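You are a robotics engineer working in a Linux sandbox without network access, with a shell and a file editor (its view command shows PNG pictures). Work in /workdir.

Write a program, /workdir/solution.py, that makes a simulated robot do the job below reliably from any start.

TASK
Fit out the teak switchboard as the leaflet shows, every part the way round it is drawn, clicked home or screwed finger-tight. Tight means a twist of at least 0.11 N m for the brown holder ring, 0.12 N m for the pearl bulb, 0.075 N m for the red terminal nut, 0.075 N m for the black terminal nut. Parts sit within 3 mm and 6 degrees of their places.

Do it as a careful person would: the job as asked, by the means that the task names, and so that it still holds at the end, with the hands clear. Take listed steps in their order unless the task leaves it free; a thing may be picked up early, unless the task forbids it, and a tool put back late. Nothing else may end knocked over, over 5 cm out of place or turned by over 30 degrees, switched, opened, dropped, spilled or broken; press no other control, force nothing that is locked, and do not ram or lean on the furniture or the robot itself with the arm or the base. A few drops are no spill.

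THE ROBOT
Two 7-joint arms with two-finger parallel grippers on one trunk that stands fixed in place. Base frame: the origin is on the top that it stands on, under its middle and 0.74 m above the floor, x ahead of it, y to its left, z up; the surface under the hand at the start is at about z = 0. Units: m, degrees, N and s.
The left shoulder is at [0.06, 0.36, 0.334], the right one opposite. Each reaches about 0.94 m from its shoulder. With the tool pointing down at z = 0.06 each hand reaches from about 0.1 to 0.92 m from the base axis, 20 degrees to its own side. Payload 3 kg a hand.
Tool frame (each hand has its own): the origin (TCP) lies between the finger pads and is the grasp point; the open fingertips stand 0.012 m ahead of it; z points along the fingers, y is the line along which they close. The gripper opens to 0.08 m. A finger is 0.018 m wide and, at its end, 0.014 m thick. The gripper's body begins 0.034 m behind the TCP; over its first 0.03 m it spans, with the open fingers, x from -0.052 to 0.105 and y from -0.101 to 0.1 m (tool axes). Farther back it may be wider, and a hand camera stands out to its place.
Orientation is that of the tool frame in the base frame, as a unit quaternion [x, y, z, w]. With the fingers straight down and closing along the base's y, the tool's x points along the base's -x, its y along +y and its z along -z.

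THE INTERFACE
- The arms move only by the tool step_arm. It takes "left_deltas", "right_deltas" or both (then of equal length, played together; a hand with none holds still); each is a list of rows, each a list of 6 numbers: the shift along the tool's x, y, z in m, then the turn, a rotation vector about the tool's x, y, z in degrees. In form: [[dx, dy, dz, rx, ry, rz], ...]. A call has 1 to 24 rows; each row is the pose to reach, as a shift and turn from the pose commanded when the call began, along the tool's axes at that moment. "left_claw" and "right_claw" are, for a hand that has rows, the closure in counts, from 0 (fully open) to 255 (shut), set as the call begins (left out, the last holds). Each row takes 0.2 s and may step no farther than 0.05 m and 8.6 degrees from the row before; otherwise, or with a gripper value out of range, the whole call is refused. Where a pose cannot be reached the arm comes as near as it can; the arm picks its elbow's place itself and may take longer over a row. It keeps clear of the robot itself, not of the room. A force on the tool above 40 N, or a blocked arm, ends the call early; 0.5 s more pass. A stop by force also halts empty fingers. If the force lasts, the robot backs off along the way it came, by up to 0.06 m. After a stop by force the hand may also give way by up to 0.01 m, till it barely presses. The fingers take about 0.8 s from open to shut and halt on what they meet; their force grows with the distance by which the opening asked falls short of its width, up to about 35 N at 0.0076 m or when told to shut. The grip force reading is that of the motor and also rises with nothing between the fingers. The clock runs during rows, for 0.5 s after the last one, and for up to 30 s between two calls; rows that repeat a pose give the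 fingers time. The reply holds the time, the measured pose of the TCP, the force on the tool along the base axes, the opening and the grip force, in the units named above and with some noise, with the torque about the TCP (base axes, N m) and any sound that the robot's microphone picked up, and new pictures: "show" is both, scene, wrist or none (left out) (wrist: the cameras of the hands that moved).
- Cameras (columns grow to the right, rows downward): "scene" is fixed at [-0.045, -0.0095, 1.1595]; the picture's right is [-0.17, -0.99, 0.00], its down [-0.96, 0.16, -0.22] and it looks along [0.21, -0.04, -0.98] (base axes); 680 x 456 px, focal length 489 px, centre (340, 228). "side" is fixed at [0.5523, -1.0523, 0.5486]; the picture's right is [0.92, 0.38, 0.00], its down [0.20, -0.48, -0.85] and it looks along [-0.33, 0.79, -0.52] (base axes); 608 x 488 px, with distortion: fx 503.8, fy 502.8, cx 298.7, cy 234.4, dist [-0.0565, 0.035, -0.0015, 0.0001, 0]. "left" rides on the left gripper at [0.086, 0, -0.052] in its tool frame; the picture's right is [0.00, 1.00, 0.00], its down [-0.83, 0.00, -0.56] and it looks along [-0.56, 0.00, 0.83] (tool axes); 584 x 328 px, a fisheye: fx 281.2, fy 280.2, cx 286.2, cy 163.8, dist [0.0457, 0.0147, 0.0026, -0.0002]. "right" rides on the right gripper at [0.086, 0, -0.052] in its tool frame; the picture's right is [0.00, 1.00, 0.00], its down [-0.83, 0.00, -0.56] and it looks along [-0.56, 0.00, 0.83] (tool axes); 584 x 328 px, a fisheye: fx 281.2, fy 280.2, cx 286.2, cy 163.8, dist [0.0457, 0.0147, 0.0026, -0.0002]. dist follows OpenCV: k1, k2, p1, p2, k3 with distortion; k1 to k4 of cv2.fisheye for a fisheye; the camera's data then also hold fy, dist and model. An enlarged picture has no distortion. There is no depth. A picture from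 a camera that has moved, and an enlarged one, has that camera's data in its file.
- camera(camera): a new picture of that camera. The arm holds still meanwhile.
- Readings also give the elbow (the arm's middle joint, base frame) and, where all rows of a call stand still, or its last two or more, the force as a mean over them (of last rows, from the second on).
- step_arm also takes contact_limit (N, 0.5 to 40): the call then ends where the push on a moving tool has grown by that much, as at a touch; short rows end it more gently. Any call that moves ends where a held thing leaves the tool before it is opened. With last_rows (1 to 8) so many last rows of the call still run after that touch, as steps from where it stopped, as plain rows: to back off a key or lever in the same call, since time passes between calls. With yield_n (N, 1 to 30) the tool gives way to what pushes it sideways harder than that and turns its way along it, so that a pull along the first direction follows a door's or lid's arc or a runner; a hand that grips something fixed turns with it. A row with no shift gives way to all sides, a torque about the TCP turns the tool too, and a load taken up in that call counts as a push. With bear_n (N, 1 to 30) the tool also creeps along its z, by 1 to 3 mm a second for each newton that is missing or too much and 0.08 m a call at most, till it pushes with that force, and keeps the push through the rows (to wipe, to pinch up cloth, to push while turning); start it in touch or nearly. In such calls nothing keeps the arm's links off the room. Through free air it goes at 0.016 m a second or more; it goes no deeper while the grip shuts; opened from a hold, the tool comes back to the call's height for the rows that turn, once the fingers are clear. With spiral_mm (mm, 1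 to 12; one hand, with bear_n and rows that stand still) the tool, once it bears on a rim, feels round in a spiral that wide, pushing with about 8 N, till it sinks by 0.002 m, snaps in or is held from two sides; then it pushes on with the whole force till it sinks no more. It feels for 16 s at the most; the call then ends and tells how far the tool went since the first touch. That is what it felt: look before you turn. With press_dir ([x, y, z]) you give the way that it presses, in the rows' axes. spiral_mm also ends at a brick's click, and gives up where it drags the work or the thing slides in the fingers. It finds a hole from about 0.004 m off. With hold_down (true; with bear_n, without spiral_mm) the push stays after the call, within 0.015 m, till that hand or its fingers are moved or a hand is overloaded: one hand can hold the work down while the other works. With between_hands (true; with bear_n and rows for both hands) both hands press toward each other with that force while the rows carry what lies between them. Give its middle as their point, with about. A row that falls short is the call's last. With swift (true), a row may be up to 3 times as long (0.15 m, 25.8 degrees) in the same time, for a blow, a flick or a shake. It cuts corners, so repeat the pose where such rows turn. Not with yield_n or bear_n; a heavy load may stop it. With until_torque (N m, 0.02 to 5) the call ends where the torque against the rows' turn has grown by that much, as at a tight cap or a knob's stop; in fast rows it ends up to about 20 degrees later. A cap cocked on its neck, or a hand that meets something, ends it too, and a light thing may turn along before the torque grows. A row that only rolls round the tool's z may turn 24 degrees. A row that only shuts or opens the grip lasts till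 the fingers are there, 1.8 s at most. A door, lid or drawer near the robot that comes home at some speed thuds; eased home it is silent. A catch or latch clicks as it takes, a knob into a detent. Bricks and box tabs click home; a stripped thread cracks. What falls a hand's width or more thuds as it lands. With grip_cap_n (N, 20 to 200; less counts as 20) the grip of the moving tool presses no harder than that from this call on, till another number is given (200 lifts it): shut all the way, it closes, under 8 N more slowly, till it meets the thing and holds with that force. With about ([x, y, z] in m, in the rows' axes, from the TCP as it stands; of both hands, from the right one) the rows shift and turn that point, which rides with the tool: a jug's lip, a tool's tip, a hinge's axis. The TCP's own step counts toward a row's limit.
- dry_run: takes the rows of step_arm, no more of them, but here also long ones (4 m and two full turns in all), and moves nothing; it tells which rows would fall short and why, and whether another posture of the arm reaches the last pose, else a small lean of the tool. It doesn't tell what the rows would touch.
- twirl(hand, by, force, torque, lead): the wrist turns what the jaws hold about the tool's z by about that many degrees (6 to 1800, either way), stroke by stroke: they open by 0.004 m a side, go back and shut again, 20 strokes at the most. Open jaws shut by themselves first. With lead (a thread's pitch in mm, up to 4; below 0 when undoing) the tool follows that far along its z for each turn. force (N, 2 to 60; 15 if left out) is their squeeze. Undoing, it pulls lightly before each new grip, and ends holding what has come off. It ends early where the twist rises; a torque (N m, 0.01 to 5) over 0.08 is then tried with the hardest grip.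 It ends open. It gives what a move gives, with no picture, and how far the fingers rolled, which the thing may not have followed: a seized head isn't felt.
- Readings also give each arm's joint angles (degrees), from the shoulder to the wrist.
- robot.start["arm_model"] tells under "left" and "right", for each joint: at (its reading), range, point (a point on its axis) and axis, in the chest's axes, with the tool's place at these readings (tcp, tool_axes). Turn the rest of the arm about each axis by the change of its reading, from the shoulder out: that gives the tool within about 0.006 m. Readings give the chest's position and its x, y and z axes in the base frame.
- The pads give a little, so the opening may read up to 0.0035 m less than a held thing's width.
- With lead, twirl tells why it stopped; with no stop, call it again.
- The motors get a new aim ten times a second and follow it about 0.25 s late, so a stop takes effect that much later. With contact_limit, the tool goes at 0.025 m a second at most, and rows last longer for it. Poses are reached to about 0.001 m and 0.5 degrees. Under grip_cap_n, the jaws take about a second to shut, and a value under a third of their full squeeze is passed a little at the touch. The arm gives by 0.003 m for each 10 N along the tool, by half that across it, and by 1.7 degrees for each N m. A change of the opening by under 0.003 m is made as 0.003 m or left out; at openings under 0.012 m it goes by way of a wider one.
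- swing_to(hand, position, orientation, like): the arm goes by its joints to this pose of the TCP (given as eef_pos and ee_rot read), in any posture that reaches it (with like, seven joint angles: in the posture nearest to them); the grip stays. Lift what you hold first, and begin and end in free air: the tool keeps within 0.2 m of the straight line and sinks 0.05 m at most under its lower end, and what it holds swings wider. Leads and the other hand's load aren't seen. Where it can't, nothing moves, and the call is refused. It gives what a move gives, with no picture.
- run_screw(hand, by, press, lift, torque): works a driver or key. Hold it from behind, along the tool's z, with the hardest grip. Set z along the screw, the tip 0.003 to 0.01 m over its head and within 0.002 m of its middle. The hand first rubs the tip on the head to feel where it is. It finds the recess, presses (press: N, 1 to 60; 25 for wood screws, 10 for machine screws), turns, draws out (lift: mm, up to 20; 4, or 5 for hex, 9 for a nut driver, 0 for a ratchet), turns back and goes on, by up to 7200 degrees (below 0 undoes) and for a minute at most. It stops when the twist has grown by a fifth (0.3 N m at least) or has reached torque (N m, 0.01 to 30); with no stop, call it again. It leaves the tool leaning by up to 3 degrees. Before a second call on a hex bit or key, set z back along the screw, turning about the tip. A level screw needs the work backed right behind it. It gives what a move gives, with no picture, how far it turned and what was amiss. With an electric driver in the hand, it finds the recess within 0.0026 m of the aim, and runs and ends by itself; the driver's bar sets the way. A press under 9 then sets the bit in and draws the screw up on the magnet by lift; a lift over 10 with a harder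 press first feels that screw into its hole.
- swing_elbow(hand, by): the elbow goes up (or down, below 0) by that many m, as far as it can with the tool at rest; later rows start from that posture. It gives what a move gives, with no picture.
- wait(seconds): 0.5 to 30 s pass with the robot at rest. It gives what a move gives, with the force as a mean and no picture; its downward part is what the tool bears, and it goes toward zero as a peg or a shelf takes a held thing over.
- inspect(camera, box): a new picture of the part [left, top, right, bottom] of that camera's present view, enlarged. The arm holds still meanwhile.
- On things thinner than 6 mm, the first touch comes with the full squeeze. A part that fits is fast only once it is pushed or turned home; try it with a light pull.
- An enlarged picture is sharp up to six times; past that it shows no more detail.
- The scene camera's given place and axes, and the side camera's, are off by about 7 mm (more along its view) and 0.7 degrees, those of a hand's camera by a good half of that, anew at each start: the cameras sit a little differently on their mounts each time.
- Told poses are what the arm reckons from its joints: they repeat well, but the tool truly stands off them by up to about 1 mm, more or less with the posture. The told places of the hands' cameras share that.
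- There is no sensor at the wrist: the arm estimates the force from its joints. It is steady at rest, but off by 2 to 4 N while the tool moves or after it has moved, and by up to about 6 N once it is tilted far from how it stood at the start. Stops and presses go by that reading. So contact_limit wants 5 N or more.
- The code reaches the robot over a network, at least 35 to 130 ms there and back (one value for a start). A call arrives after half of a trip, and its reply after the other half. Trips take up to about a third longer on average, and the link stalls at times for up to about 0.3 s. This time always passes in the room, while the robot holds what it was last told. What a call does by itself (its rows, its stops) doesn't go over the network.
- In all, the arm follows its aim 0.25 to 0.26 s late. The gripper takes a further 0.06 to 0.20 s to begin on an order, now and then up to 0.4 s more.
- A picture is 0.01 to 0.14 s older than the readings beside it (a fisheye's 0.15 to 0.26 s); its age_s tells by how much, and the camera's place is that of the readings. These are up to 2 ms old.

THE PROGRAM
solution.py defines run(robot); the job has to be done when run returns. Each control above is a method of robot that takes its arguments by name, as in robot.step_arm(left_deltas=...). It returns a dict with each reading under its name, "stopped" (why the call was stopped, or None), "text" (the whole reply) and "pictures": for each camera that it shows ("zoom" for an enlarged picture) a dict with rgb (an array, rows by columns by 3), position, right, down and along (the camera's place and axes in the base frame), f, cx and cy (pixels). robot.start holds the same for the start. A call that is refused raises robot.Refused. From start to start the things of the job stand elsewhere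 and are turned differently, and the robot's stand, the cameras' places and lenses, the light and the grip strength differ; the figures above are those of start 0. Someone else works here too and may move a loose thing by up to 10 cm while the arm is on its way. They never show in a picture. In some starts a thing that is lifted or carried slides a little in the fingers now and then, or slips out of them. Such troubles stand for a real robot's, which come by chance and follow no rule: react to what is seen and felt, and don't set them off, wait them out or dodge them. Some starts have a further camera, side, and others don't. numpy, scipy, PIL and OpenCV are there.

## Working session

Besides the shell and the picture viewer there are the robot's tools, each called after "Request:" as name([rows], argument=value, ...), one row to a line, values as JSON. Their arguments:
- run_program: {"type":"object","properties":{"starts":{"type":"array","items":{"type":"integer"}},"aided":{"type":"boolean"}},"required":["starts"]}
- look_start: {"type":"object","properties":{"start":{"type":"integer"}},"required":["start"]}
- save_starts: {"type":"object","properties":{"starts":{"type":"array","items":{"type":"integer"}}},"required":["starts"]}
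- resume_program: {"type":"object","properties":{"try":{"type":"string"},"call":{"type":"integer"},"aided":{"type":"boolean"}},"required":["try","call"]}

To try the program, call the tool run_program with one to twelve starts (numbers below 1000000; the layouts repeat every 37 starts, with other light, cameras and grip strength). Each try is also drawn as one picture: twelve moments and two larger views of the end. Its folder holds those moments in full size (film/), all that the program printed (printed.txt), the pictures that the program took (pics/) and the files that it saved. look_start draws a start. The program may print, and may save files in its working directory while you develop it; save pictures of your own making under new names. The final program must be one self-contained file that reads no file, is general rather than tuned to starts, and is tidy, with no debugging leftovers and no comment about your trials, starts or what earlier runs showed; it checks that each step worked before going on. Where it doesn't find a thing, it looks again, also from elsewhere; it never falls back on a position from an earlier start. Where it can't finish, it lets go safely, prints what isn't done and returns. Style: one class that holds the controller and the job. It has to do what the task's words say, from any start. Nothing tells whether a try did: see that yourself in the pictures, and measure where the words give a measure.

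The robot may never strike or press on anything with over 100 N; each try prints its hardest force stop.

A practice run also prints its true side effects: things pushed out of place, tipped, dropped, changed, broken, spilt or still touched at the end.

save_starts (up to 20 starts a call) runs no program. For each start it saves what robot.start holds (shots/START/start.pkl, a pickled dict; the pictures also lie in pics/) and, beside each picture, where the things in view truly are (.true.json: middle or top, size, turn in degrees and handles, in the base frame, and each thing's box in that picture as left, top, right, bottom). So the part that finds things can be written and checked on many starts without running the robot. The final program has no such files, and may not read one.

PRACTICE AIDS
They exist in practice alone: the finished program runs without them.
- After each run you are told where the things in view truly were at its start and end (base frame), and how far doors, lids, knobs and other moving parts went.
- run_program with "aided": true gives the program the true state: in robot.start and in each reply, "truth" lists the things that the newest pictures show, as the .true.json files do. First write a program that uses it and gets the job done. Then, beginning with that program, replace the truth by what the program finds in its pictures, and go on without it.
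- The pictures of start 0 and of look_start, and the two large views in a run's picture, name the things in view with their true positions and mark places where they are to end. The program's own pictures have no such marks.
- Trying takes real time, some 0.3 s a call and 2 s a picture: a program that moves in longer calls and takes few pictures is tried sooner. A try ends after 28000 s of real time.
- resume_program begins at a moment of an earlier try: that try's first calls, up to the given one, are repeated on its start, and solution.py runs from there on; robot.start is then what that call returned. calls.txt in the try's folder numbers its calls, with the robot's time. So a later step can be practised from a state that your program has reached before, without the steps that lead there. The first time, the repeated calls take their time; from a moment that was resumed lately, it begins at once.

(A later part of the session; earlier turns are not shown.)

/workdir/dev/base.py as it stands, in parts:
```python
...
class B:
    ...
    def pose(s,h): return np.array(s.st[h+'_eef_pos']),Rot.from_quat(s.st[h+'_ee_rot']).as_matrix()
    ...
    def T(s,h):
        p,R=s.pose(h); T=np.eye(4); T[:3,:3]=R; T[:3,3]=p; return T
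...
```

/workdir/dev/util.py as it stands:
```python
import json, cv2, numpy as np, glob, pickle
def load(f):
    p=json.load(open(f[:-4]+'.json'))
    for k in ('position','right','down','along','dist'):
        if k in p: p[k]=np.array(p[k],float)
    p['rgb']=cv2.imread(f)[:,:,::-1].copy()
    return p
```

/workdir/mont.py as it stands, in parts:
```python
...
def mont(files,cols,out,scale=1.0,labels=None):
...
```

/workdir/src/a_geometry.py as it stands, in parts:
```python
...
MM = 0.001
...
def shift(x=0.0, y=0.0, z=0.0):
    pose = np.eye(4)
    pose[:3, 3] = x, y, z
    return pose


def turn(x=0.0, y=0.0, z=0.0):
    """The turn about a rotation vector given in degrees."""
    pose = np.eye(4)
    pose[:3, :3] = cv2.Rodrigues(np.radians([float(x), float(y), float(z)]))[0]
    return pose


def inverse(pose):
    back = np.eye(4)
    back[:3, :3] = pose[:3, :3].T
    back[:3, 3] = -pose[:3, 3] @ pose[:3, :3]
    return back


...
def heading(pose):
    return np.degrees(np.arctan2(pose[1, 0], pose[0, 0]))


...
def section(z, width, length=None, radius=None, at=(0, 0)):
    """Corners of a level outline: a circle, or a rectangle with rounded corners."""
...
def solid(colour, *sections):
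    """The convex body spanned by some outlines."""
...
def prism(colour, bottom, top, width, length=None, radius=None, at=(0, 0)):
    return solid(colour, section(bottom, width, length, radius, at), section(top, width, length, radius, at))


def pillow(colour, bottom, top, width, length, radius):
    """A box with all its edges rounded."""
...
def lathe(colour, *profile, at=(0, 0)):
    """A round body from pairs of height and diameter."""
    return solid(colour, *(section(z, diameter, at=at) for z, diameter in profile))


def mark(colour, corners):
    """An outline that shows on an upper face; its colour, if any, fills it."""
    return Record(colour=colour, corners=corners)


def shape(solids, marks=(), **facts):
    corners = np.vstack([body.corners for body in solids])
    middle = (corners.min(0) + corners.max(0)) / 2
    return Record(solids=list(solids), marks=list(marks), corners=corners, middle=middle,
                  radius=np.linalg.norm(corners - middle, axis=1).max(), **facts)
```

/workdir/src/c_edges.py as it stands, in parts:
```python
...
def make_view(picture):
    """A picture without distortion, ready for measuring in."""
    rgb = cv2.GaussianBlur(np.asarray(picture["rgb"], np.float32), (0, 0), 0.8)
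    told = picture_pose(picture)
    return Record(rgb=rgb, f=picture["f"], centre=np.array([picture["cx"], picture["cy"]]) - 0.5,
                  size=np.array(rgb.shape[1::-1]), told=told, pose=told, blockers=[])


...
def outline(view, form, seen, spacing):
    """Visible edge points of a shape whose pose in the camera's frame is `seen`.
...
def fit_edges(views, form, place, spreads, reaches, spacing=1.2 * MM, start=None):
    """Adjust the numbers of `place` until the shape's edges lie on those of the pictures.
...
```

View /workdir/v/a.png

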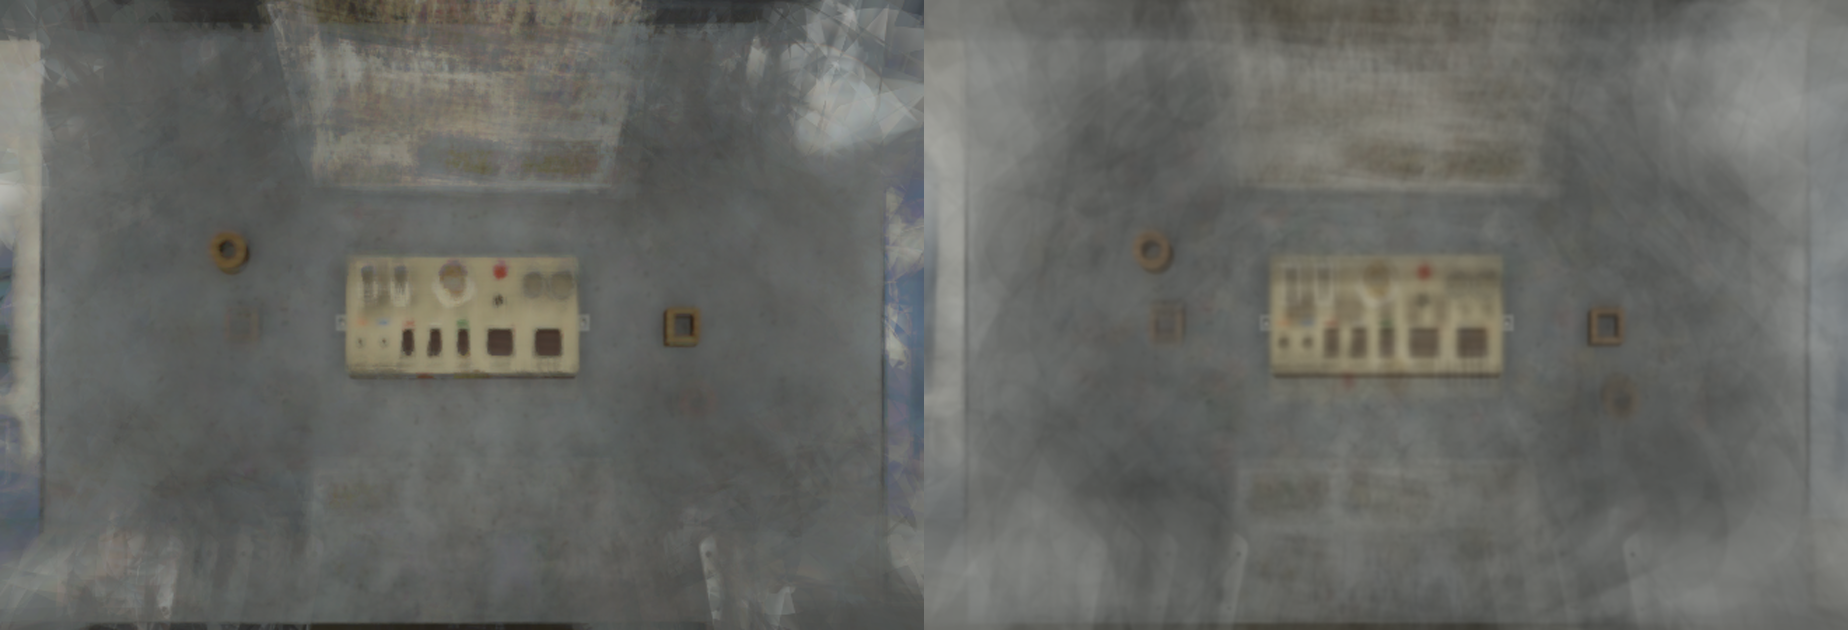

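```bash
cd /workdir; df -h . | tail -1; cat > src/b_shapes.py <<'E'
# ---------------------------------------------------------------- the things of the job

UPRIGHT = np.eye(4)


def pinch(height, width, across):
    """A way to hold a part: the pads' height on it, its width there and the closing line's heading.

    A heading of None stands for a round part, which can be held any way round.
    """
    return Record(height=height * MM, width=width * MM, across=across)


def part(solids, marks=(), *, holds, spare_holds=(), period, alike=None, ink=(), ink_sign=1):
    """A loose part.

    holds suit fitting it and spare_holds only moving it. It looks the same after a turn by
    `period` (0: any turn), its outline after a turn by `alike`; the ink spots, lighter
    (ink_sign 1) or darker (-1) than their face, tell those turns apart.
    """
    return shape(solids, marks, holds=holds, spare_holds=spare_holds, period=period,
                 alike=period if alike is None else alike, ink=np.array(ink) * MM, ink_sign=ink_sign)


def switch_module(colour):
    rocker = [solid(colour, MM * np.array([(x, end * y, z) for x in (-8.6, 8.6)
                                           for y, z in ((0, 32), (17, 32), (0, 33.1), (17, 35.2))]))
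              for end in (1, -1)]
    return part([prism("slate", 0, 24, 20.6, 40.6), pillow(colour, 24, 33, 24.6, 44.6, 1.3), *rocker],
                holds=[pinch(33.8, 44.6, 90)], period=180,
                spare_holds=[pinch(28.5, 44.6, 90), pinch(28.5, 24.6, 0), pinch(11, 40.6, 90), pinch(11, 20.6, 0)])


def pilot_light(colour):
    return part([prism("black", 0, 23, 15.6), prism("grey", 23, 26, 20.8),
                 lathe(colour, (26, 18), (34.3, 18), (37.4, 12.2))],
                holds=[pinch(32.8, 20.8, None)], spare_holds=[pinch(24.5, 20.8, None), pinch(10, 15.6, None)], period=0)


def terminal_nut(colour):
    return part([lathe(colour, (0, 16), (12.8, 16), (15, 9))],
                holds=[pinch(10, 16, None)], spare_holds=[pinch(7, 16, None)], period=0)


def capacitor(colour, diameter):
    return part([lathe(colour, (0, diameter), (49, diameter), (50, diameter - 2))],
                [mark("olive", section(50.2, diameter - 4))],
                holds=[pinch(38, diameter, None)], spare_holds=[pinch(25, diameter, None)],
                period=180, alike=0, ink=[(x, y, 50.4) for x in np.linspace(-1.8, 1.8, 7) for y in (-4, 4)])


def patch(x, y, z, half):
    return [(x + dx, y + dy, z) for dx in np.linspace(-half, half, 7) for dy in np.linspace(-half, half, 7)]


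PINS = (((0, 11), 7, 1), ((9.5, -11), 5, 6), ((-9.5, -11), 5, 6))        # place, diameter, height of the tip

SHAPES = {
    "red switch": switch_module("red"),
    "white switch": switch_module("white"),
    "green switch": switch_module("green"),
    "regulator": part(
        [prism("slate", 0, 24, 40.6, 40.6), pillow("white", 24, 33, 44.6, 44.6, 1.3), prism("grey", 33, 42.6, 6)],
        holds=[pinch(33.8, 44.6, 90), pinch(33.8, 44.6, 0)], period=360, alike=90, ink_sign=-1,
        spare_holds=[pinch(z, width, across) for z, width in ((28.5, 44.6), (11, 40.6)) for across in (0, 90)],
        ink=[spot for angle in np.radians(np.linspace(-45, 225, 6))
             for spot in patch(16 * np.cos(angle), 16 * np.sin(angle), 33, 2.2)]),
    "outlet": part(
        [prism("slate", 0, 24, 40.6, 40.6), prism("white", 24, 33, 44.6, 44.6)],
        [mark(None, section(33, 44.6, 44.6))] + [mark("slate", section(33, size + 0.9, at=at)) for at, size, _ in PINS],
        holds=[pinch(33.8, 44.6, 90), pinch(33.8, 44.6, 0)], period=360, alike=90, ink_sign=-1,
        spare_holds=[pinch(z, width, across) for z, width in ((28.5, 44.6), (11, 40.6)) for across in (0, 90)],
        ink=[spot for at, _, _ in PINS for spot in patch(*at, 33, 1.8)]),
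    "fuse carrier": part(
        [prism("grey", 0, 16, 14.8, 44.8), pillow("white", 16, 20, 23, 54, 1), pillow("white", 20, 36, 13, 40, 2.4)],
        holds=[pinch(30, 13, 0), pinch(30, 40, 90)], period=180,
        spare_holds=[pinch(18, 54, 90), pinch(18, 23, 0)]),
    "orange pilot light": pilot_light("orange"),
    "blue pilot light": pilot_light("blue"),
    "red nut": terminal_nut("red"),
    "black nut": terminal_nut("black"),
    "grey capacitor": capacitor("grey", 27),
    "blue capacitor": capacitor("blue", 30),
    "knob": part(
        [lathe("black", (0, 24), (14.8, 24), (16.2, 21.6))], [mark("white", section(16.4, 1.5, 8, at=(0, 6)))],
        holds=[pinch(10.5, 24, None)], spare_holds=[pinch(8, 24, None), pinch(5, 24, None)],
        period=360, alike=0, ink=[(x, y, 16.4) for x in (-0.4, 0, 0.4) for y in np.linspace(3, 9.5, 8)]),
    "tester": part(
        [pillow("yellow", 20.4, 44.4, 40, 40, 4.2)]
        + [lathe("brass", (tip, size - 2), (tip + 1, size), (20.4, size), at=at) for at, size, tip in PINS],
        holds=[pinch(34, 40, 0), pinch(34, 40, 90)], spare_holds=[pinch(32.4, 40, 0), pinch(32.4, 40, 90)], period=360),
    "holder ring": part(
        [lathe("brown", (0, 49), (15, 49), (16, 47))], [mark("open", section(16, 38.5))],
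        holds=[pinch(10.5, 49, None)], spare_holds=[pinch(8, 49, None), pinch(5.5, 49, None)], period=0),
    "bulb": part(
        [lathe("grey", (0, 11), (6.3, 26), (24.4, 26)), lathe("white", (24.4, 26), (34, 28.4)),
         lathe("white", *[(50.8 + 22.5 * np.sin(a), 45 * np.cos(a)) for a in np.radians(np.arange(-48, 90, 12))])],
        holds=[pinch(50.8, 45, None)], period=0),
    "square rest": part([prism("wood", 0, 24, 46, 46)],
                        [mark(None, section(24, 46, 46)), mark("open", section(24, 32, 32))], holds=[], period=90),
    "round rest": part([prism("wood", 0, 24, 48)],
                       [mark(None, section(24, 48)), mark("open", section(24, 28))], holds=[], period=0),
}


def seat(step, kind, x, y, z, mouth, on=None, pitch=None, torque=None):
    """Where a part belongs on the board: its foot's place, and the height at which the foot enters."""
    return Record(step=step, kind=kind, pose=shift(x * MM, y * MM, z * MM), depth=(mouth - z) * MM,
                  on=on, pitch=pitch, torque=torque)


SEATS = (
    seat(2, "red switch", -75, -40, -24, 0),
    seat(2, "white switch", -37, -40, -24, 0),
    seat(2, "green switch", 1, -40, -24, 0),
    seat(3, "regulator", 52, -40, -24, 0),
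    seat(3, "outlet", 118, -40, -24, 0),
    seat(4, "orange pilot light", -141, -40, -23, 0),
    seat(4, "blue pilot light", -108, -40, -23, 0),
    seat(4, "fuse carrier", -84, 36, 0, 16),
    seat(4, "fuse carrier", -128, 36, 0, 16),
    seat(5, "red nut", 52, 56, 6, 16, pitch=1.0, torque=0.075),
    seat(5, "black nut", 52, 18, 6, 16, pitch=1.0, torque=0.075),
    seat(5, "grey capacitor", 97, 36, 0, 14),
    seat(5, "blue capacitor", 137, 36, 0, 14),
    seat(6, "knob", 52, -40, 10, 19, on="regulator"),
    seat(6, "tester", 118, -40, -11.4, 8, on="outlet"),
    seat(7, "holder ring", -12, 36, 6, 34, pitch=2.0, torque=0.11),
    seat(7, "bulb", -12, 36, 8, 34, on="holder ring", pitch=3.6, torque=0.12),
)

BOARD_HEIGHT = 41 * MM
OPENINGS = ([section(0, 16.2, at=(x, -40)) for x in (-141, -108)]
            + [section(0, 21.6, 41.6, at=(x, -40)) for x in (-75, -37, 1)]
            + [section(0, 41.6, 41.6, at=(x, -40)) for x in (52, 118)])
BOARD = shape(
    [prism(None, -41, 0, 320, 160), prism(None, -41, -35, 354, 22),
     prism("white", 0, 6, 60, at=(-12, 36)), prism("brass", 6, 34, 37, at=(-12, 36)),
     prism("grey", 0, 14, 33.8, at=(97, 36)), prism("grey", 0, 14, 36.8, at=(137, 36))]
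    + [prism("white", 0, 15.7, 26.5, 56.6, at=(x, 36)) for x in (-128, -84)]
    + [prism("grey", 0, 6, 18, at=(52, y)) for y in (18, 56)] + [prism("brass", 6, 15, 5, at=(52, y)) for y in (18, 56)],
    [mark(None, corners) for corners in (
        section(0, 320, 160), *OPENINGS, *(section(0.2, 18, 5, at=(x, -12.5)) for x in (-141, -108, -75, 1)),
        *(section(15.7, *size, at=(x, 36)) for x in (-128, -84) for size in ((16.1, 45.9), (26.5, 56.6))),
        section(32.7, 27.7, at=(-12, 36)), section(14, 29.5, at=(97, 36)), section(14, 32.5, at=(137, 36)),
        section(14, 33.8, at=(97, 36)), section(14, 36.8, at=(137, 36)))])

# The leaflet's frame has its origin in the middle of its lower edge; y points away from the reader.
LEAFLET_SHEET = MM * np.array([(210, 191, 232), (-210, 191, 232), (-210, 0, 4), (210, 0, 4)])
LEAFLET = shape([solid(None, LEAFLET_SHEET - (0, 0, MM), section(0, 420, 191, at=(0, 95.5)))], [mark(None, LEAFLET_SHEET)])
BEHIND_LEAFLET = prism(None, 0, 1500, 3000, 500, at=(0, 490))

# The robot: what stands on the table in the base frame, and a hand in its tool frame.
TRUNK = [prism(None, 0, 60, 90), prism(None, 0, 115, 160, 60), prism(None, 0, 1500, 300, 50, at=(-120, 0))]
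ARM_FOOT = [prism(None, 0, 140, 160), prism(None, 0, 140, 150, 190, at=(-85, 0)), prism(None, 0, 420, 140)]
PALM = [solid(None, section(-34, 38, 202, 8), section(-95, 63, 206, 12), section(-126, 63, 206, 12)),
        prism(None, -92, -45, 26, 38, at=(-40, 0)),
        solid(None, MM * np.array([(x, y, z) for y in (-16, 16) for x, z in ((76, -59), (96, -45), (106, -61), (86, -75))])),
        solid(None, MM * np.array([(x, y, z) for y in (-6, 6) for x, z in ((30, -98), (30, -84), (86, -72), (86, -58))])),
        prism(None, -290, -100, 100)]
PAD_AHEAD = 3 * MM                      # the middle of the pads lies this far ahead of the tool's origin


def fingers(opening):
    """Both fingers at an opening given in metres."""
    return [solid(None, *(section(z, width, outer - inner, at=(0, side * (opening / MM + inner + outer) / 2))
                          for z, width, inner, outer in piece))
            for side in (1, -1)
            for piece in (((12, 18, 0, 12), (-6, 18, 0, 18)), ((-6, 18, 5, 18), (-24, 21, 10, 26), (-38, 21, 8, 27)))]
E
cat > dev/ov.py <<'E'
def draw(v,items,scale=1.0,sp=3*MM):
    im=cv2.resize(np.clip(v.rgb,0,255).astype('u1'),None,fx=scale,fy=scale,interpolation=cv2.INTER_CUBIC)
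    for F,P in items:
        _,px,_=outline(v,F,inverse(v.pose)@P,sp)
        for q in (px+.5)*scale-.5: cv2.circle(im,tuple((q*16).astype(int)),9,(255,0,255),-1,cv2.LINE_AA,4)
    return im[:,:,::-1].copy()
def vis(solids):
    import copy
    s=[copy.copy(b) for b in solids]
    for b in s: b.colour='c'
    return shape(s)
E
python3 - <<'E'
import sys; sys.path[:0]=['dev','.']
from util import *; from mont import mont
for f in ('src/a_geometry.py','src/b_shapes.py','src/c_edges.py','dev/ov.py'): exec(open(f).read())
L=pickle.load(open('runs/008_start0/log.pkl','rb')); T=[]
def tool(st,h):
    P=shift(*st[h+'_eef_pos']); P[:3,:3]=Rotation.from_quat(st[h+'_ee_rot']).as_matrix(); return P
H=vis(PALM+fingers(0.08))
for l in L[:3]:
    v=make_view(l[2]); P=tool(l[3],'right')
    n,s=fit_edges([v],vis(PALM[:1]+fingers(.08)),lambda n,v:shift(*n)@inverse(v.pose)@P,[.02,.02],[.015,.01,.008,.005,.003],3*MM)
    v.pose=v.pose@shift(*-n); T.append(draw(v,[(H,P)]))
v=make_view(load(sorted(glob.glob('runs/008_start6/pics/*scene.png'))[-1]))
B=shift(0.3796,0.0705,0.0412)@turn(z=-90); Bs=pickle.load(open('dev/boards.pkl','rb'))[6]
def cal(v,start=None,reach=(.01,.006,.004,.003)):
    n,s=fit_edges([v],BOARD,lambda n,v:inverse(v.told@shift(*n[:3])@turn(*n[3:]))@B,[.007,.007,.01,.7,.7,.7],reach,3*MM,start); print(n.round(3),s)
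    v.pose=v.told@shift(*n[:3])@turn(*n[3:])
cal(v,[0,0,0,.8,-1.15,0])
Lp=B@shift(0,.19,-.041)
n,s=fit_edges([v],LEAFLET,lambda n,v:inverse(v.pose)@Lp@shift(*n[:2])@turn(n[3],0,n[2]),[.02,.02,3,5],[.02,.015,.01,.008,.005,.003],5*MM); print(n,s)
Lp=Lp@shift(*n[:2])@turn(n[3],0,n[2])
items=[(BOARD,B),(LEAFLET,Lp),(vis(TRUNK),np.eye(4)),(vis(ARM_FOOT),shift(.06,.36)),(vis(ARM_FOOT),shift(.06,-.36)),(SHAPES['square rest'],B@shift(.31,-.01,-.041)),(SHAPES['round rest'],B@shift(-.33,.09,-.041)),(vis([prism(None,0,1,1200,480)]),Lp)]
T.append(draw(v,items,sp=.01))
v=make_view(load('runs/008_start6/pics/000_side.png')); cal(v,None,(.02,.02,.015,.01,.006,.004)); T.append(draw(v,items,sp=.01))
v=make_view(load('shots/22/pics/000_side.png')); T.append(draw(v,items[2:5],sp=.01))
mont(T,3,'v/a.png')
E
```

```text
/dev/vda        252G  1.7G   80G   3% /
[-0.006 -0.006  0.006  0.466 -0.919 -0.404] 0.88132274
[-2.56293382e-03 -2.63160161e-03 -2.33116575e+00 -3.59832352e+00] 0.4663447
[-0.001 -0.001  0.004  0.177 -0.072  0.008] 0.8197568
```

View /workdir/v/a.png

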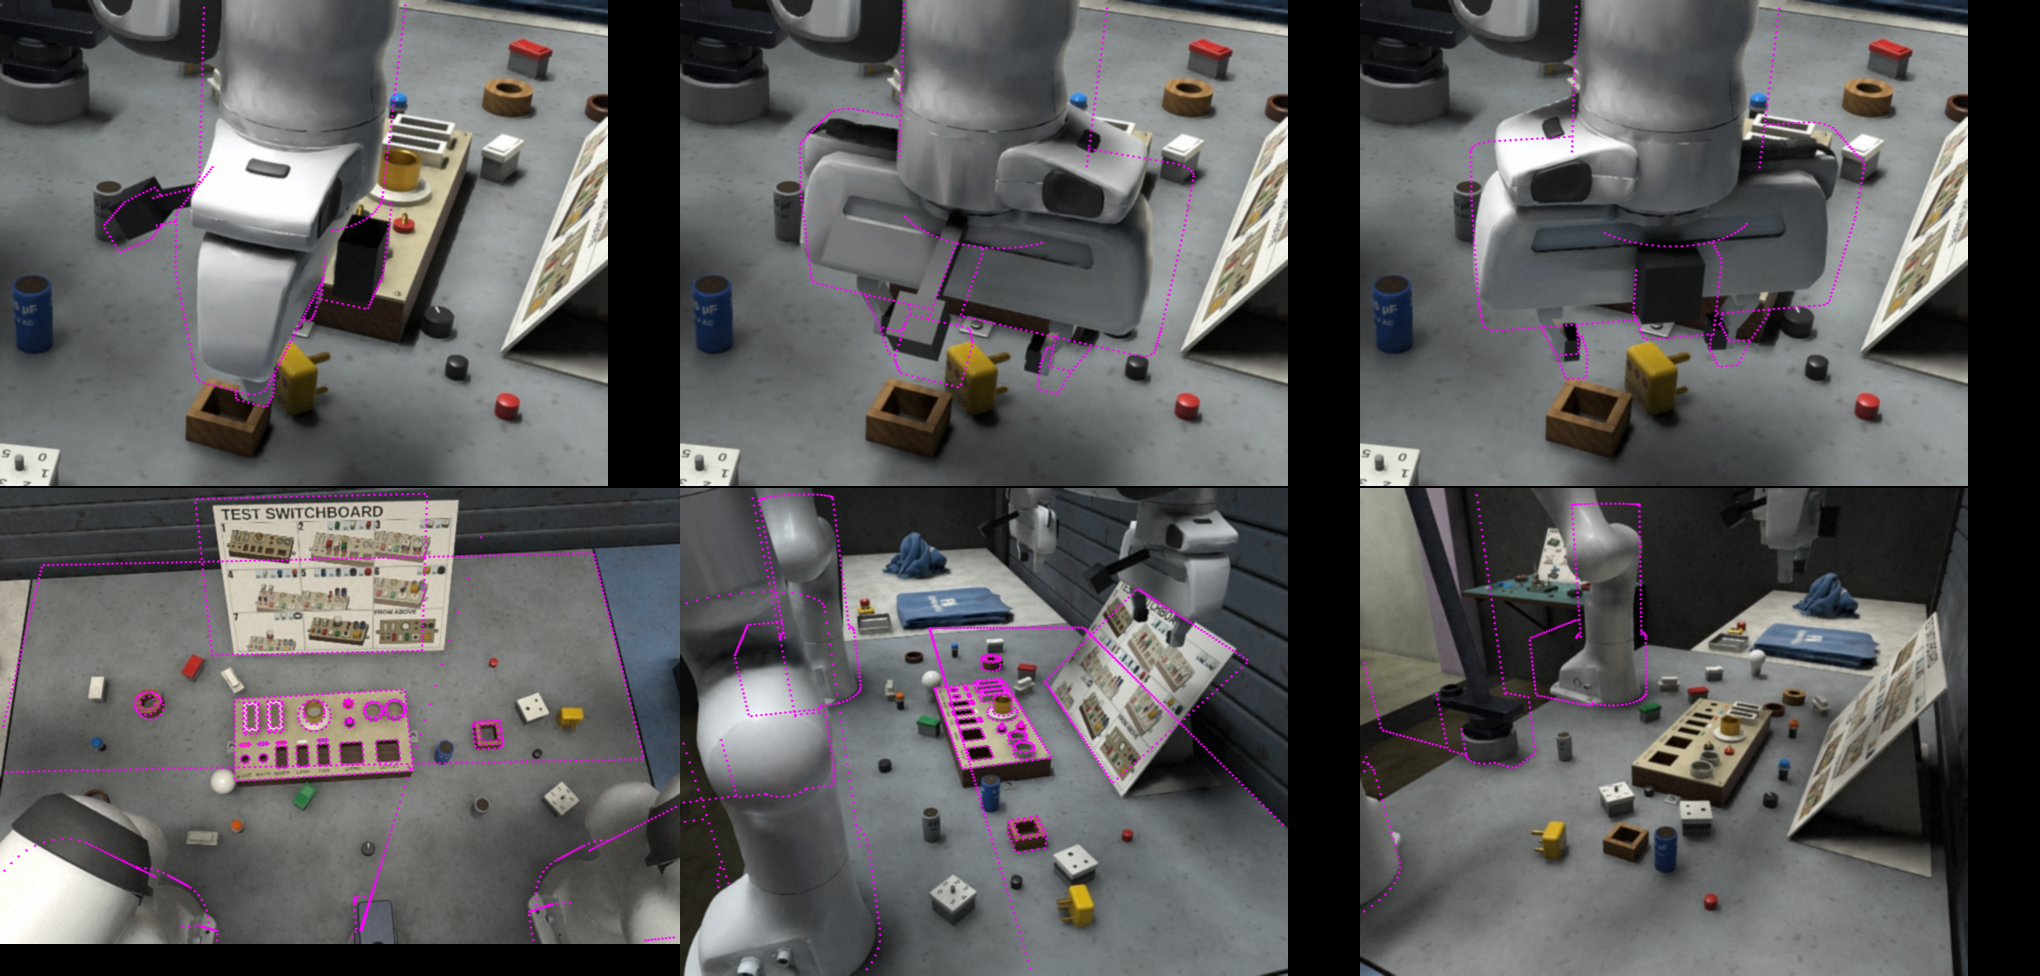

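```bash
cd /workdir && ls -la . src dev && cat src/a_geometry.py
```

```text
.:
total 60
drwxr-xr-x  9 agent agent  4096 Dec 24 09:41 .
drwxr-xr-x 22 root  root   4096 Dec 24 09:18 ..
drwxr-xr-x  2 agent agent  4096 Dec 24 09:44 dev
-rw-r--r--  1 agent agent   772 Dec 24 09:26 mont.py
drwxr-xr-x  2 agent agent  4096 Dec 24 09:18 pics
drwxr-xr-x 13 agent agent  4096 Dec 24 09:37 runs
drwxr-xr-x 42 agent agent  4096 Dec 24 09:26 shots
-rw-r--r--  1 agent agent 13897 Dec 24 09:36 solution.py
drwxr-xr-x  2 agent agent  4096 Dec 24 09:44 src
drwxr-xr-x  3 agent agent  4096 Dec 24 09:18 start0
drwxr-xr-x  2 agent agent  4096 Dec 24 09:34 v

dev:
total 48
drwxr-xr-x 2 agent agent 4096 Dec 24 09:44 .
drwxr-xr-x 9 agent agent 4096 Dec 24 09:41 ..
-rw-r--r-- 1 agent agent 3487 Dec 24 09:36 base.py
-rw-r--r-- 1 agent agent 6602 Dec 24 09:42 boards.pkl
-rw-r--r-- 1 agent agent  228 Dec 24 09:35 cal6_left.pkl
-rw-r--r-- 1 agent agent 3462 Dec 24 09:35 fitboard.py
-rw-r--r-- 1 agent agent 6244 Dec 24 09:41 fitparts.py
-rw-r--r-- 1 agent agent 1819 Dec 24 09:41 layouts.py
-rw-r--r-- 1 agent agent  471 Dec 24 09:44 ov.py
-rw-r--r-- 1 agent agent  254 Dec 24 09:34 util.py

src:
total 40
drwxr-xr-x 2 agent agent 4096 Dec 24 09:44 .
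drwxr-xr-x 9 agent agent 4096 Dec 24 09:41 ..
-rw-r--r-- 1 agent agent 4479 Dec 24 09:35 a_geometry.py
-rw-r--r-- 1 agent agent 9745 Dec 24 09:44 b_shapes.py
-rw-r--r-- 1 agent agent 6812 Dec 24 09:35 c_edges.py
-rw-r--r-- 1 agent agent 2957 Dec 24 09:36 e_arm.py
"""Fit out the test switchboard with two arms.

Lengths are metres and angles degrees, except in the shape tables, which are in millimetres.
Poses are 4 x 4 matrices. The board's frame has its origin in the middle of its face plate,
x along the row of switches, y toward the leaflet and z up. A part's frame has its origin under
its foot and the board's axes when it sits the way round that the leaflet draws it.
"""
import itertools
from types import SimpleNamespace as Record

import cv2
import numpy as np
from scipy.spatial import ConvexHull
from scipy.spatial.transform import Rotation

MM = 0.001
HANDS = ("left", "right")


# ---------------------------------------------------------------- poses

def shift(x=0.0, y=0.0, z=0.0):
    pose = np.eye(4)
    pose[:3, 3] = x, y, z
    return pose


def turn(x=0.0, y=0.0, z=0.0):
    """The turn about a rotation vector given in degrees."""
    pose = np.eye(4)
    pose[:3, :3] = cv2.Rodrigues(np.radians([float(x), float(y), float(z)]))[0]
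    return pose


def inverse(pose):
    back = np.eye(4)
    back[:3, :3] = pose[:3, :3].T
    back[:3, 3] = -pose[:3, 3] @ pose[:3, :3]
    return back


def carry(pose, points):
    return np.asarray(points) @ pose[:3, :3].T + pose[:3, 3]


def rotation_vector(pose):
    return Rotation.from_matrix(pose[:3, :3]).as_rotvec(degrees=True)


def heading(pose):
    return np.degrees(np.arctan2(pose[1, 0], pose[0, 0]))


def lean(pose):
    """The angle between a frame's z axis and the vertical."""
    return np.degrees(np.arccos(np.clip(pose[2, 2], -1, 1)))


def wrap(angle, period=360.0):
    return (angle + period / 2) % period - period / 2


def unit(vectors):
    vectors = np.asarray(vectors, float)
    return vectors / (np.linalg.norm(vectors, axis=-1, keepdims=True) + 1e-12)


def about(point, motion):
    """A motion whose turn is centred on the given point."""
    return shift(*point) @ motion @ shift(*-np.asarray(point))


# ---------------------------------------------------------------- shapes

def section(z, width, length=None, radius=None, at=(0, 0)):
    """Corners of a level outline: a circle, or a rectangle with rounded corners."""
    if length is None:
        length, radius = width, width / 2
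    radius = radius or 0.0
    steps = 1 if radius == 0 else 3 if radius < 2.2 else 5 if radius < 6 else 9
    corners = []
    for quarter, (sx, sy) in enumerate(((1, 1), (-1, 1), (-1, -1), (1, -1))):
        for angle in np.radians(90 * quarter + np.linspace(0, 90, steps)):
            corners.append((at[0] + sx * (width / 2 - radius) + radius * np.cos(angle),
                            at[1] + sy * (length / 2 - radius) + radius * np.sin(angle), z))
    corners = np.array(corners) * MM
    return corners[np.linalg.norm(corners - np.roll(corners, 1, 0), axis=1) > 1e-7]


def solid(colour, *sections):
    """The convex body spanned by some outlines."""
    corners = np.vstack(sections)
    planes = np.unique(ConvexHull(corners).equations.round(6), axis=0)
    middle = (corners.min(0) + corners.max(0)) / 2
    return Record(colour=colour, corners=corners, planes=planes, middle=middle,
                  radius=np.linalg.norm(corners - middle, axis=1).max())


def prism(colour, bottom, top, width, length=None, radius=None, at=(0, 0)):
    return solid(colour, section(bottom, width, length, radius, at), section(top, width, length, radius, at))


def pillow(colour, bottom, top, width, length, radius):
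    """A box with all its edges rounded."""
    sections = []
    for angle in np.radians((0, 45, 90)):
        inset, rise = radius * (1 - np.cos(angle)), radius * (1 - np.sin(angle))
        for z in (bottom + rise, top - rise):
            sections.append(section(z, width - 2 * inset, length - 2 * inset, round(radius - inset, 6)))
    return solid(colour, *sections)


def lathe(colour, *profile, at=(0, 0)):
    """A round body from pairs of height and diameter."""
    return solid(colour, *(section(z, diameter, at=at) for z, diameter in profile))


def mark(colour, corners):
    """An outline that shows on an upper face; its colour, if any, fills it."""
    return Record(colour=colour, corners=corners)


def shape(solids, marks=(), **facts):
    corners = np.vstack([body.corners for body in solids])
    middle = (corners.min(0) + corners.max(0)) / 2
    return Record(solids=list(solids), marks=list(marks), corners=corners, middle=middle,
                  radius=np.linalg.norm(corners - middle, axis=1).max(), **facts)
```

```bash
cd /workdir && cat src/b_shapes.py
```

```text
# ---------------------------------------------------------------- the things of the job

UPRIGHT = np.eye(4)


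def pinch(height, width, across):
    """A way to hold a part: the pads' height on it, its width there and the closing line's heading.

    A heading of None stands for a round part, which can be held any way round.
    """
    return Record(height=height * MM, width=width * MM, across=across)


def part(solids, marks=(), *, holds, spare_holds=(), period, alike=None, ink=(), ink_sign=1):
    """A loose part.

    holds suit fitting it and spare_holds only moving it. It looks the same after a turn by
    `period` (0: any turn), its outline after a turn by `alike`; the ink spots, lighter
    (ink_sign 1) or darker (-1) than their face, tell those turns apart.
    """
    return shape(solids, marks, holds=holds, spare_holds=spare_holds, period=period,
                 alike=period if alike is None else alike, ink=np.array(ink) * MM, ink_sign=ink_sign)


def switch_module(colour):
    rocker = [solid(colour, MM * np.array([(x, end * y, z) for x in (-8.6, 8.6)
                                           for y, z in ((0, 32), (17, 32), (0, 33.1), (17, 35.2))]))
              for end in (1, -1)]
    return part([prism("slate", 0, 24, 20.6, 40.6), pillow(colour, 24, 33, 24.6, 44.6, 1.3), *rocker],
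                holds=[pinch(33.8, 44.6, 90)], period=180,
                spare_holds=[pinch(28.5, 44.6, 90), pinch(28.5, 24.6, 0), pinch(11, 40.6, 90), pinch(11, 20.6, 0)])


def pilot_light(colour):
    return part([prism("black", 0, 23, 15.6), prism("grey", 23, 26, 20.8),
                 lathe(colour, (26, 18), (34.3, 18), (37.4, 12.2))],
                holds=[pinch(32.8, 20.8, None)], spare_holds=[pinch(24.5, 20.8, None), pinch(10, 15.6, None)], period=0)


def terminal_nut(colour):
    return part([lathe(colour, (0, 16), (12.8, 16), (15, 9))],
                holds=[pinch(10, 16, None)], spare_holds=[pinch(7, 16, None)], period=0)


def capacitor(colour, diameter):
    return part([lathe(colour, (0, diameter), (49, diameter), (50, diameter - 2))],
                [mark("olive", section(50.2, diameter - 4))],
                holds=[pinch(38, diameter, None)], spare_holds=[pinch(25, diameter, None)],
                period=180, alike=0, ink=[(x, y, 50.4) for x in np.linspace(-1.8, 1.8, 7) for y in (-4, 4)])


def patch(x, y, z, half):
    return [(x + dx, y + dy, z) for dx in np.linspace(-half, half, 7) for dy in np.linspace(-half, half, 7)]


PINS = (((0, 11), 7, 1), ((9.5, -11), 5, 6), ((-9.5, -11), 5, 6))        # place, diameter, height of the tip

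SHAPES = {
    "red switch": switch_module("red"),
    "white switch": switch_module("white"),
    "green switch": switch_module("green"),
    "regulator": part(
        [prism("slate", 0, 24, 40.6, 40.6), pillow("white", 24, 33, 44.6, 44.6, 1.3), prism("grey", 33, 42.6, 6)],
        holds=[pinch(33.8, 44.6, 90), pinch(33.8, 44.6, 0)], period=360, alike=90, ink_sign=-1,
        spare_holds=[pinch(z, width, across) for z, width in ((28.5, 44.6), (11, 40.6)) for across in (0, 90)],
        ink=[spot for angle in np.radians(np.linspace(-45, 225, 6))
             for spot in patch(16 * np.cos(angle), 16 * np.sin(angle), 33, 2.2)]),
    "outlet": part(
        [prism("slate", 0, 24, 40.6, 40.6), prism("white", 24, 33, 44.6, 44.6)],
        [mark(None, section(33, 44.6, 44.6))] + [mark("slate", section(33, size + 0.9, at=at)) for at, size, _ in PINS],
        holds=[pinch(33.8, 44.6, 90), pinch(33.8, 44.6, 0)], period=360, alike=90, ink_sign=-1,
        spare_holds=[pinch(z, width, across) for z, width in ((28.5, 44.6), (11, 40.6)) for across in (0, 90)],
        ink=[spot for at, _, _ in PINS for spot in patch(*at, 33, 1.8)]),
    "fuse carrier": part(
        [prism("grey", 0, 16, 14.8, 44.8), pillow("white", 16, 20, 23, 54, 1), pillow("white", 20, 36, 13, 40, 2.4)],
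        holds=[pinch(30, 13, 0), pinch(30, 40, 90)], period=180,
        spare_holds=[pinch(18, 54, 90), pinch(18, 23, 0)]),
    "orange pilot light": pilot_light("orange"),
    "blue pilot light": pilot_light("blue"),
    "red nut": terminal_nut("red"),
    "black nut": terminal_nut("black"),
    "grey capacitor": capacitor("grey", 27),
    "blue capacitor": capacitor("blue", 30),
    "knob": part(
        [lathe("black", (0, 24), (14.8, 24), (16.2, 21.6))], [mark("white", section(16.4, 1.5, 8, at=(0, 6)))],
        holds=[pinch(10.5, 24, None)], spare_holds=[pinch(8, 24, None), pinch(5, 24, None)],
        period=360, alike=0, ink=[(x, y, 16.4) for x in (-0.4, 0, 0.4) for y in np.linspace(3, 9.5, 8)]),
    "tester": part(
        [pillow("yellow", 20.4, 44.4, 40, 40, 4.2)]
        + [lathe("brass", (tip, size - 2), (tip + 1, size), (20.4, size), at=at) for at, size, tip in PINS],
        holds=[pinch(34, 40, 0), pinch(34, 40, 90)], spare_holds=[pinch(32.4, 40, 0), pinch(32.4, 40, 90)], period=360),
    "holder ring": part(
        [lathe("brown", (0, 49), (15, 49), (16, 47))], [mark("open", section(16, 38.5))],
        holds=[pinch(10.5, 49, None)], spare_holds=[pinch(8, 49, None), pinch(5.5, 49, None)], period=0),
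    "bulb": part(
        [lathe("grey", (0, 11), (6.3, 26), (24.4, 26)), lathe("white", (24.4, 26), (34, 28.4)),
         lathe("white", *[(50.8 + 22.5 * np.sin(a), 45 * np.cos(a)) for a in np.radians(np.arange(-48, 90, 12))])],
        holds=[pinch(50.8, 45, None)], period=0),
    "square rest": part([prism("wood", 0, 24, 46, 46)],
                        [mark(None, section(24, 46, 46)), mark("open", section(24, 32, 32))], holds=[], period=90),
    "round rest": part([prism("wood", 0, 24, 48)],
                       [mark(None, section(24, 48)), mark("open", section(24, 28))], holds=[], period=0),
}


def seat(step, kind, x, y, z, mouth, on=None, pitch=None, torque=None):
    """Where a part belongs on the board: its foot's place, and the height at which the foot enters."""
    return Record(step=step, kind=kind, pose=shift(x * MM, y * MM, z * MM), depth=(mouth - z) * MM,
                  on=on, pitch=pitch, torque=torque)


SEATS = (
    seat(2, "red switch", -75, -40, -24, 0),
    seat(2, "white switch", -37, -40, -24, 0),
    seat(2, "green switch", 1, -40, -24, 0),
    seat(3, "regulator", 52, -40, -24, 0),
    seat(3, "outlet", 118, -40, -24, 0),
    seat(4, "orange pilot light", -141, -40, -23, 0),
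    seat(4, "blue pilot light", -108, -40, -23, 0),
    seat(4, "fuse carrier", -84, 36, 0, 16),
    seat(4, "fuse carrier", -128, 36, 0, 16),
    seat(5, "red nut", 52, 56, 6, 16, pitch=1.0, torque=0.075),
    seat(5, "black nut", 52, 18, 6, 16, pitch=1.0, torque=0.075),
    seat(5, "grey capacitor", 97, 36, 0, 14),
    seat(5, "blue capacitor", 137, 36, 0, 14),
    seat(6, "knob", 52, -40, 10, 19, on="regulator"),
    seat(6, "tester", 118, -40, -11.4, 8, on="outlet"),
    seat(7, "holder ring", -12, 36, 6, 34, pitch=2.0, torque=0.11),
    seat(7, "bulb", -12, 36, 8, 34, on="holder ring", pitch=3.6, torque=0.12),
)

BOARD_HEIGHT = 41 * MM
OPENINGS = ([section(0, 16.2, at=(x, -40)) for x in (-141, -108)]
            + [section(0, 21.6, 41.6, at=(x, -40)) for x in (-75, -37, 1)]
            + [section(0, 41.6, 41.6, at=(x, -40)) for x in (52, 118)])
BOARD = shape(
    [prism(None, -41, 0, 320, 160), prism(None, -41, -35, 354, 22),
     prism("white", 0, 6, 60, at=(-12, 36)), prism("brass", 6, 34, 37, at=(-12, 36)),
     prism("grey", 0, 14, 33.8, at=(97, 36)), prism("grey", 0, 14, 36.8, at=(137, 36))]
    + [prism("white", 0, 15.7, 26.5, 56.6, at=(x, 36)) for x in (-128, -84)]
    + [prism("grey", 0, 6, 18, at=(52, y)) for y in (18, 56)] + [prism("brass", 6, 15, 5, at=(52, y)) for y in (18, 56)],
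    [mark(None, corners) for corners in (
        section(0, 320, 160), *OPENINGS, *(section(0.2, 18, 5, at=(x, -12.5)) for x in (-141, -108, -75, 1)),
        *(section(15.7, *size, at=(x, 36)) for x in (-128, -84) for size in ((16.1, 45.9), (26.5, 56.6))),
        section(32.7, 27.7, at=(-12, 36)), section(14, 29.5, at=(97, 36)), section(14, 32.5, at=(137, 36)),
        section(14, 33.8, at=(97, 36)), section(14, 36.8, at=(137, 36)))])

# The leaflet's frame has its origin in the middle of its lower edge; y points away from the reader.
LEAFLET_SHEET = MM * np.array([(210, 191, 232), (-210, 191, 232), (-210, 0, 4), (210, 0, 4)])
LEAFLET = shape([solid(None, LEAFLET_SHEET - (0, 0, MM), section(0, 420, 191, at=(0, 95.5)))], [mark(None, LEAFLET_SHEET)])
BEHIND_LEAFLET = prism(None, 0, 1500, 3000, 500, at=(0, 490))

# The robot: what stands on the table in the base frame, and a hand in its tool frame.
TRUNK = [prism(None, 0, 60, 90), prism(None, 0, 115, 160, 60), prism(None, 0, 1500, 300, 50, at=(-120, 0))]
ARM_FOOT = [prism(None, 0, 140, 160), prism(None, 0, 140, 150, 190, at=(-85, 0)), prism(None, 0, 420, 140)]
PALM = [solid(None, section(-34, 38, 202, 8), section(-95, 63, 206, 12), section(-126, 63, 206, 12)),
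        prism(None, -92, -45, 26, 38, at=(-40, 0)),
        solid(None, MM * np.array([(x, y, z) for y in (-16, 16) for x, z in ((76, -59), (96, -45), (106, -61), (86, -75))])),
        solid(None, MM * np.array([(x, y, z) for y in (-6, 6) for x, z in ((30, -98), (30, -84), (86, -72), (86, -58))])),
        prism(None, -290, -100, 100)]
PAD_AHEAD = 3 * MM                      # the middle of the pads lies this far ahead of the tool's origin


def fingers(opening):
    """Both fingers at an opening given in metres."""
    return [solid(None, *(section(z, width, outer - inner, at=(0, side * (opening / MM + inner + outer) / 2))
                          for z, width, inner, outer in piece))
            for side in (1, -1)
            for piece in (((12, 18, 0, 12), (-6, 18, 0, 18)), ((-6, 18, 5, 18), (-24, 21, 10, 26), (-38, 21, 8, 27)))]
```

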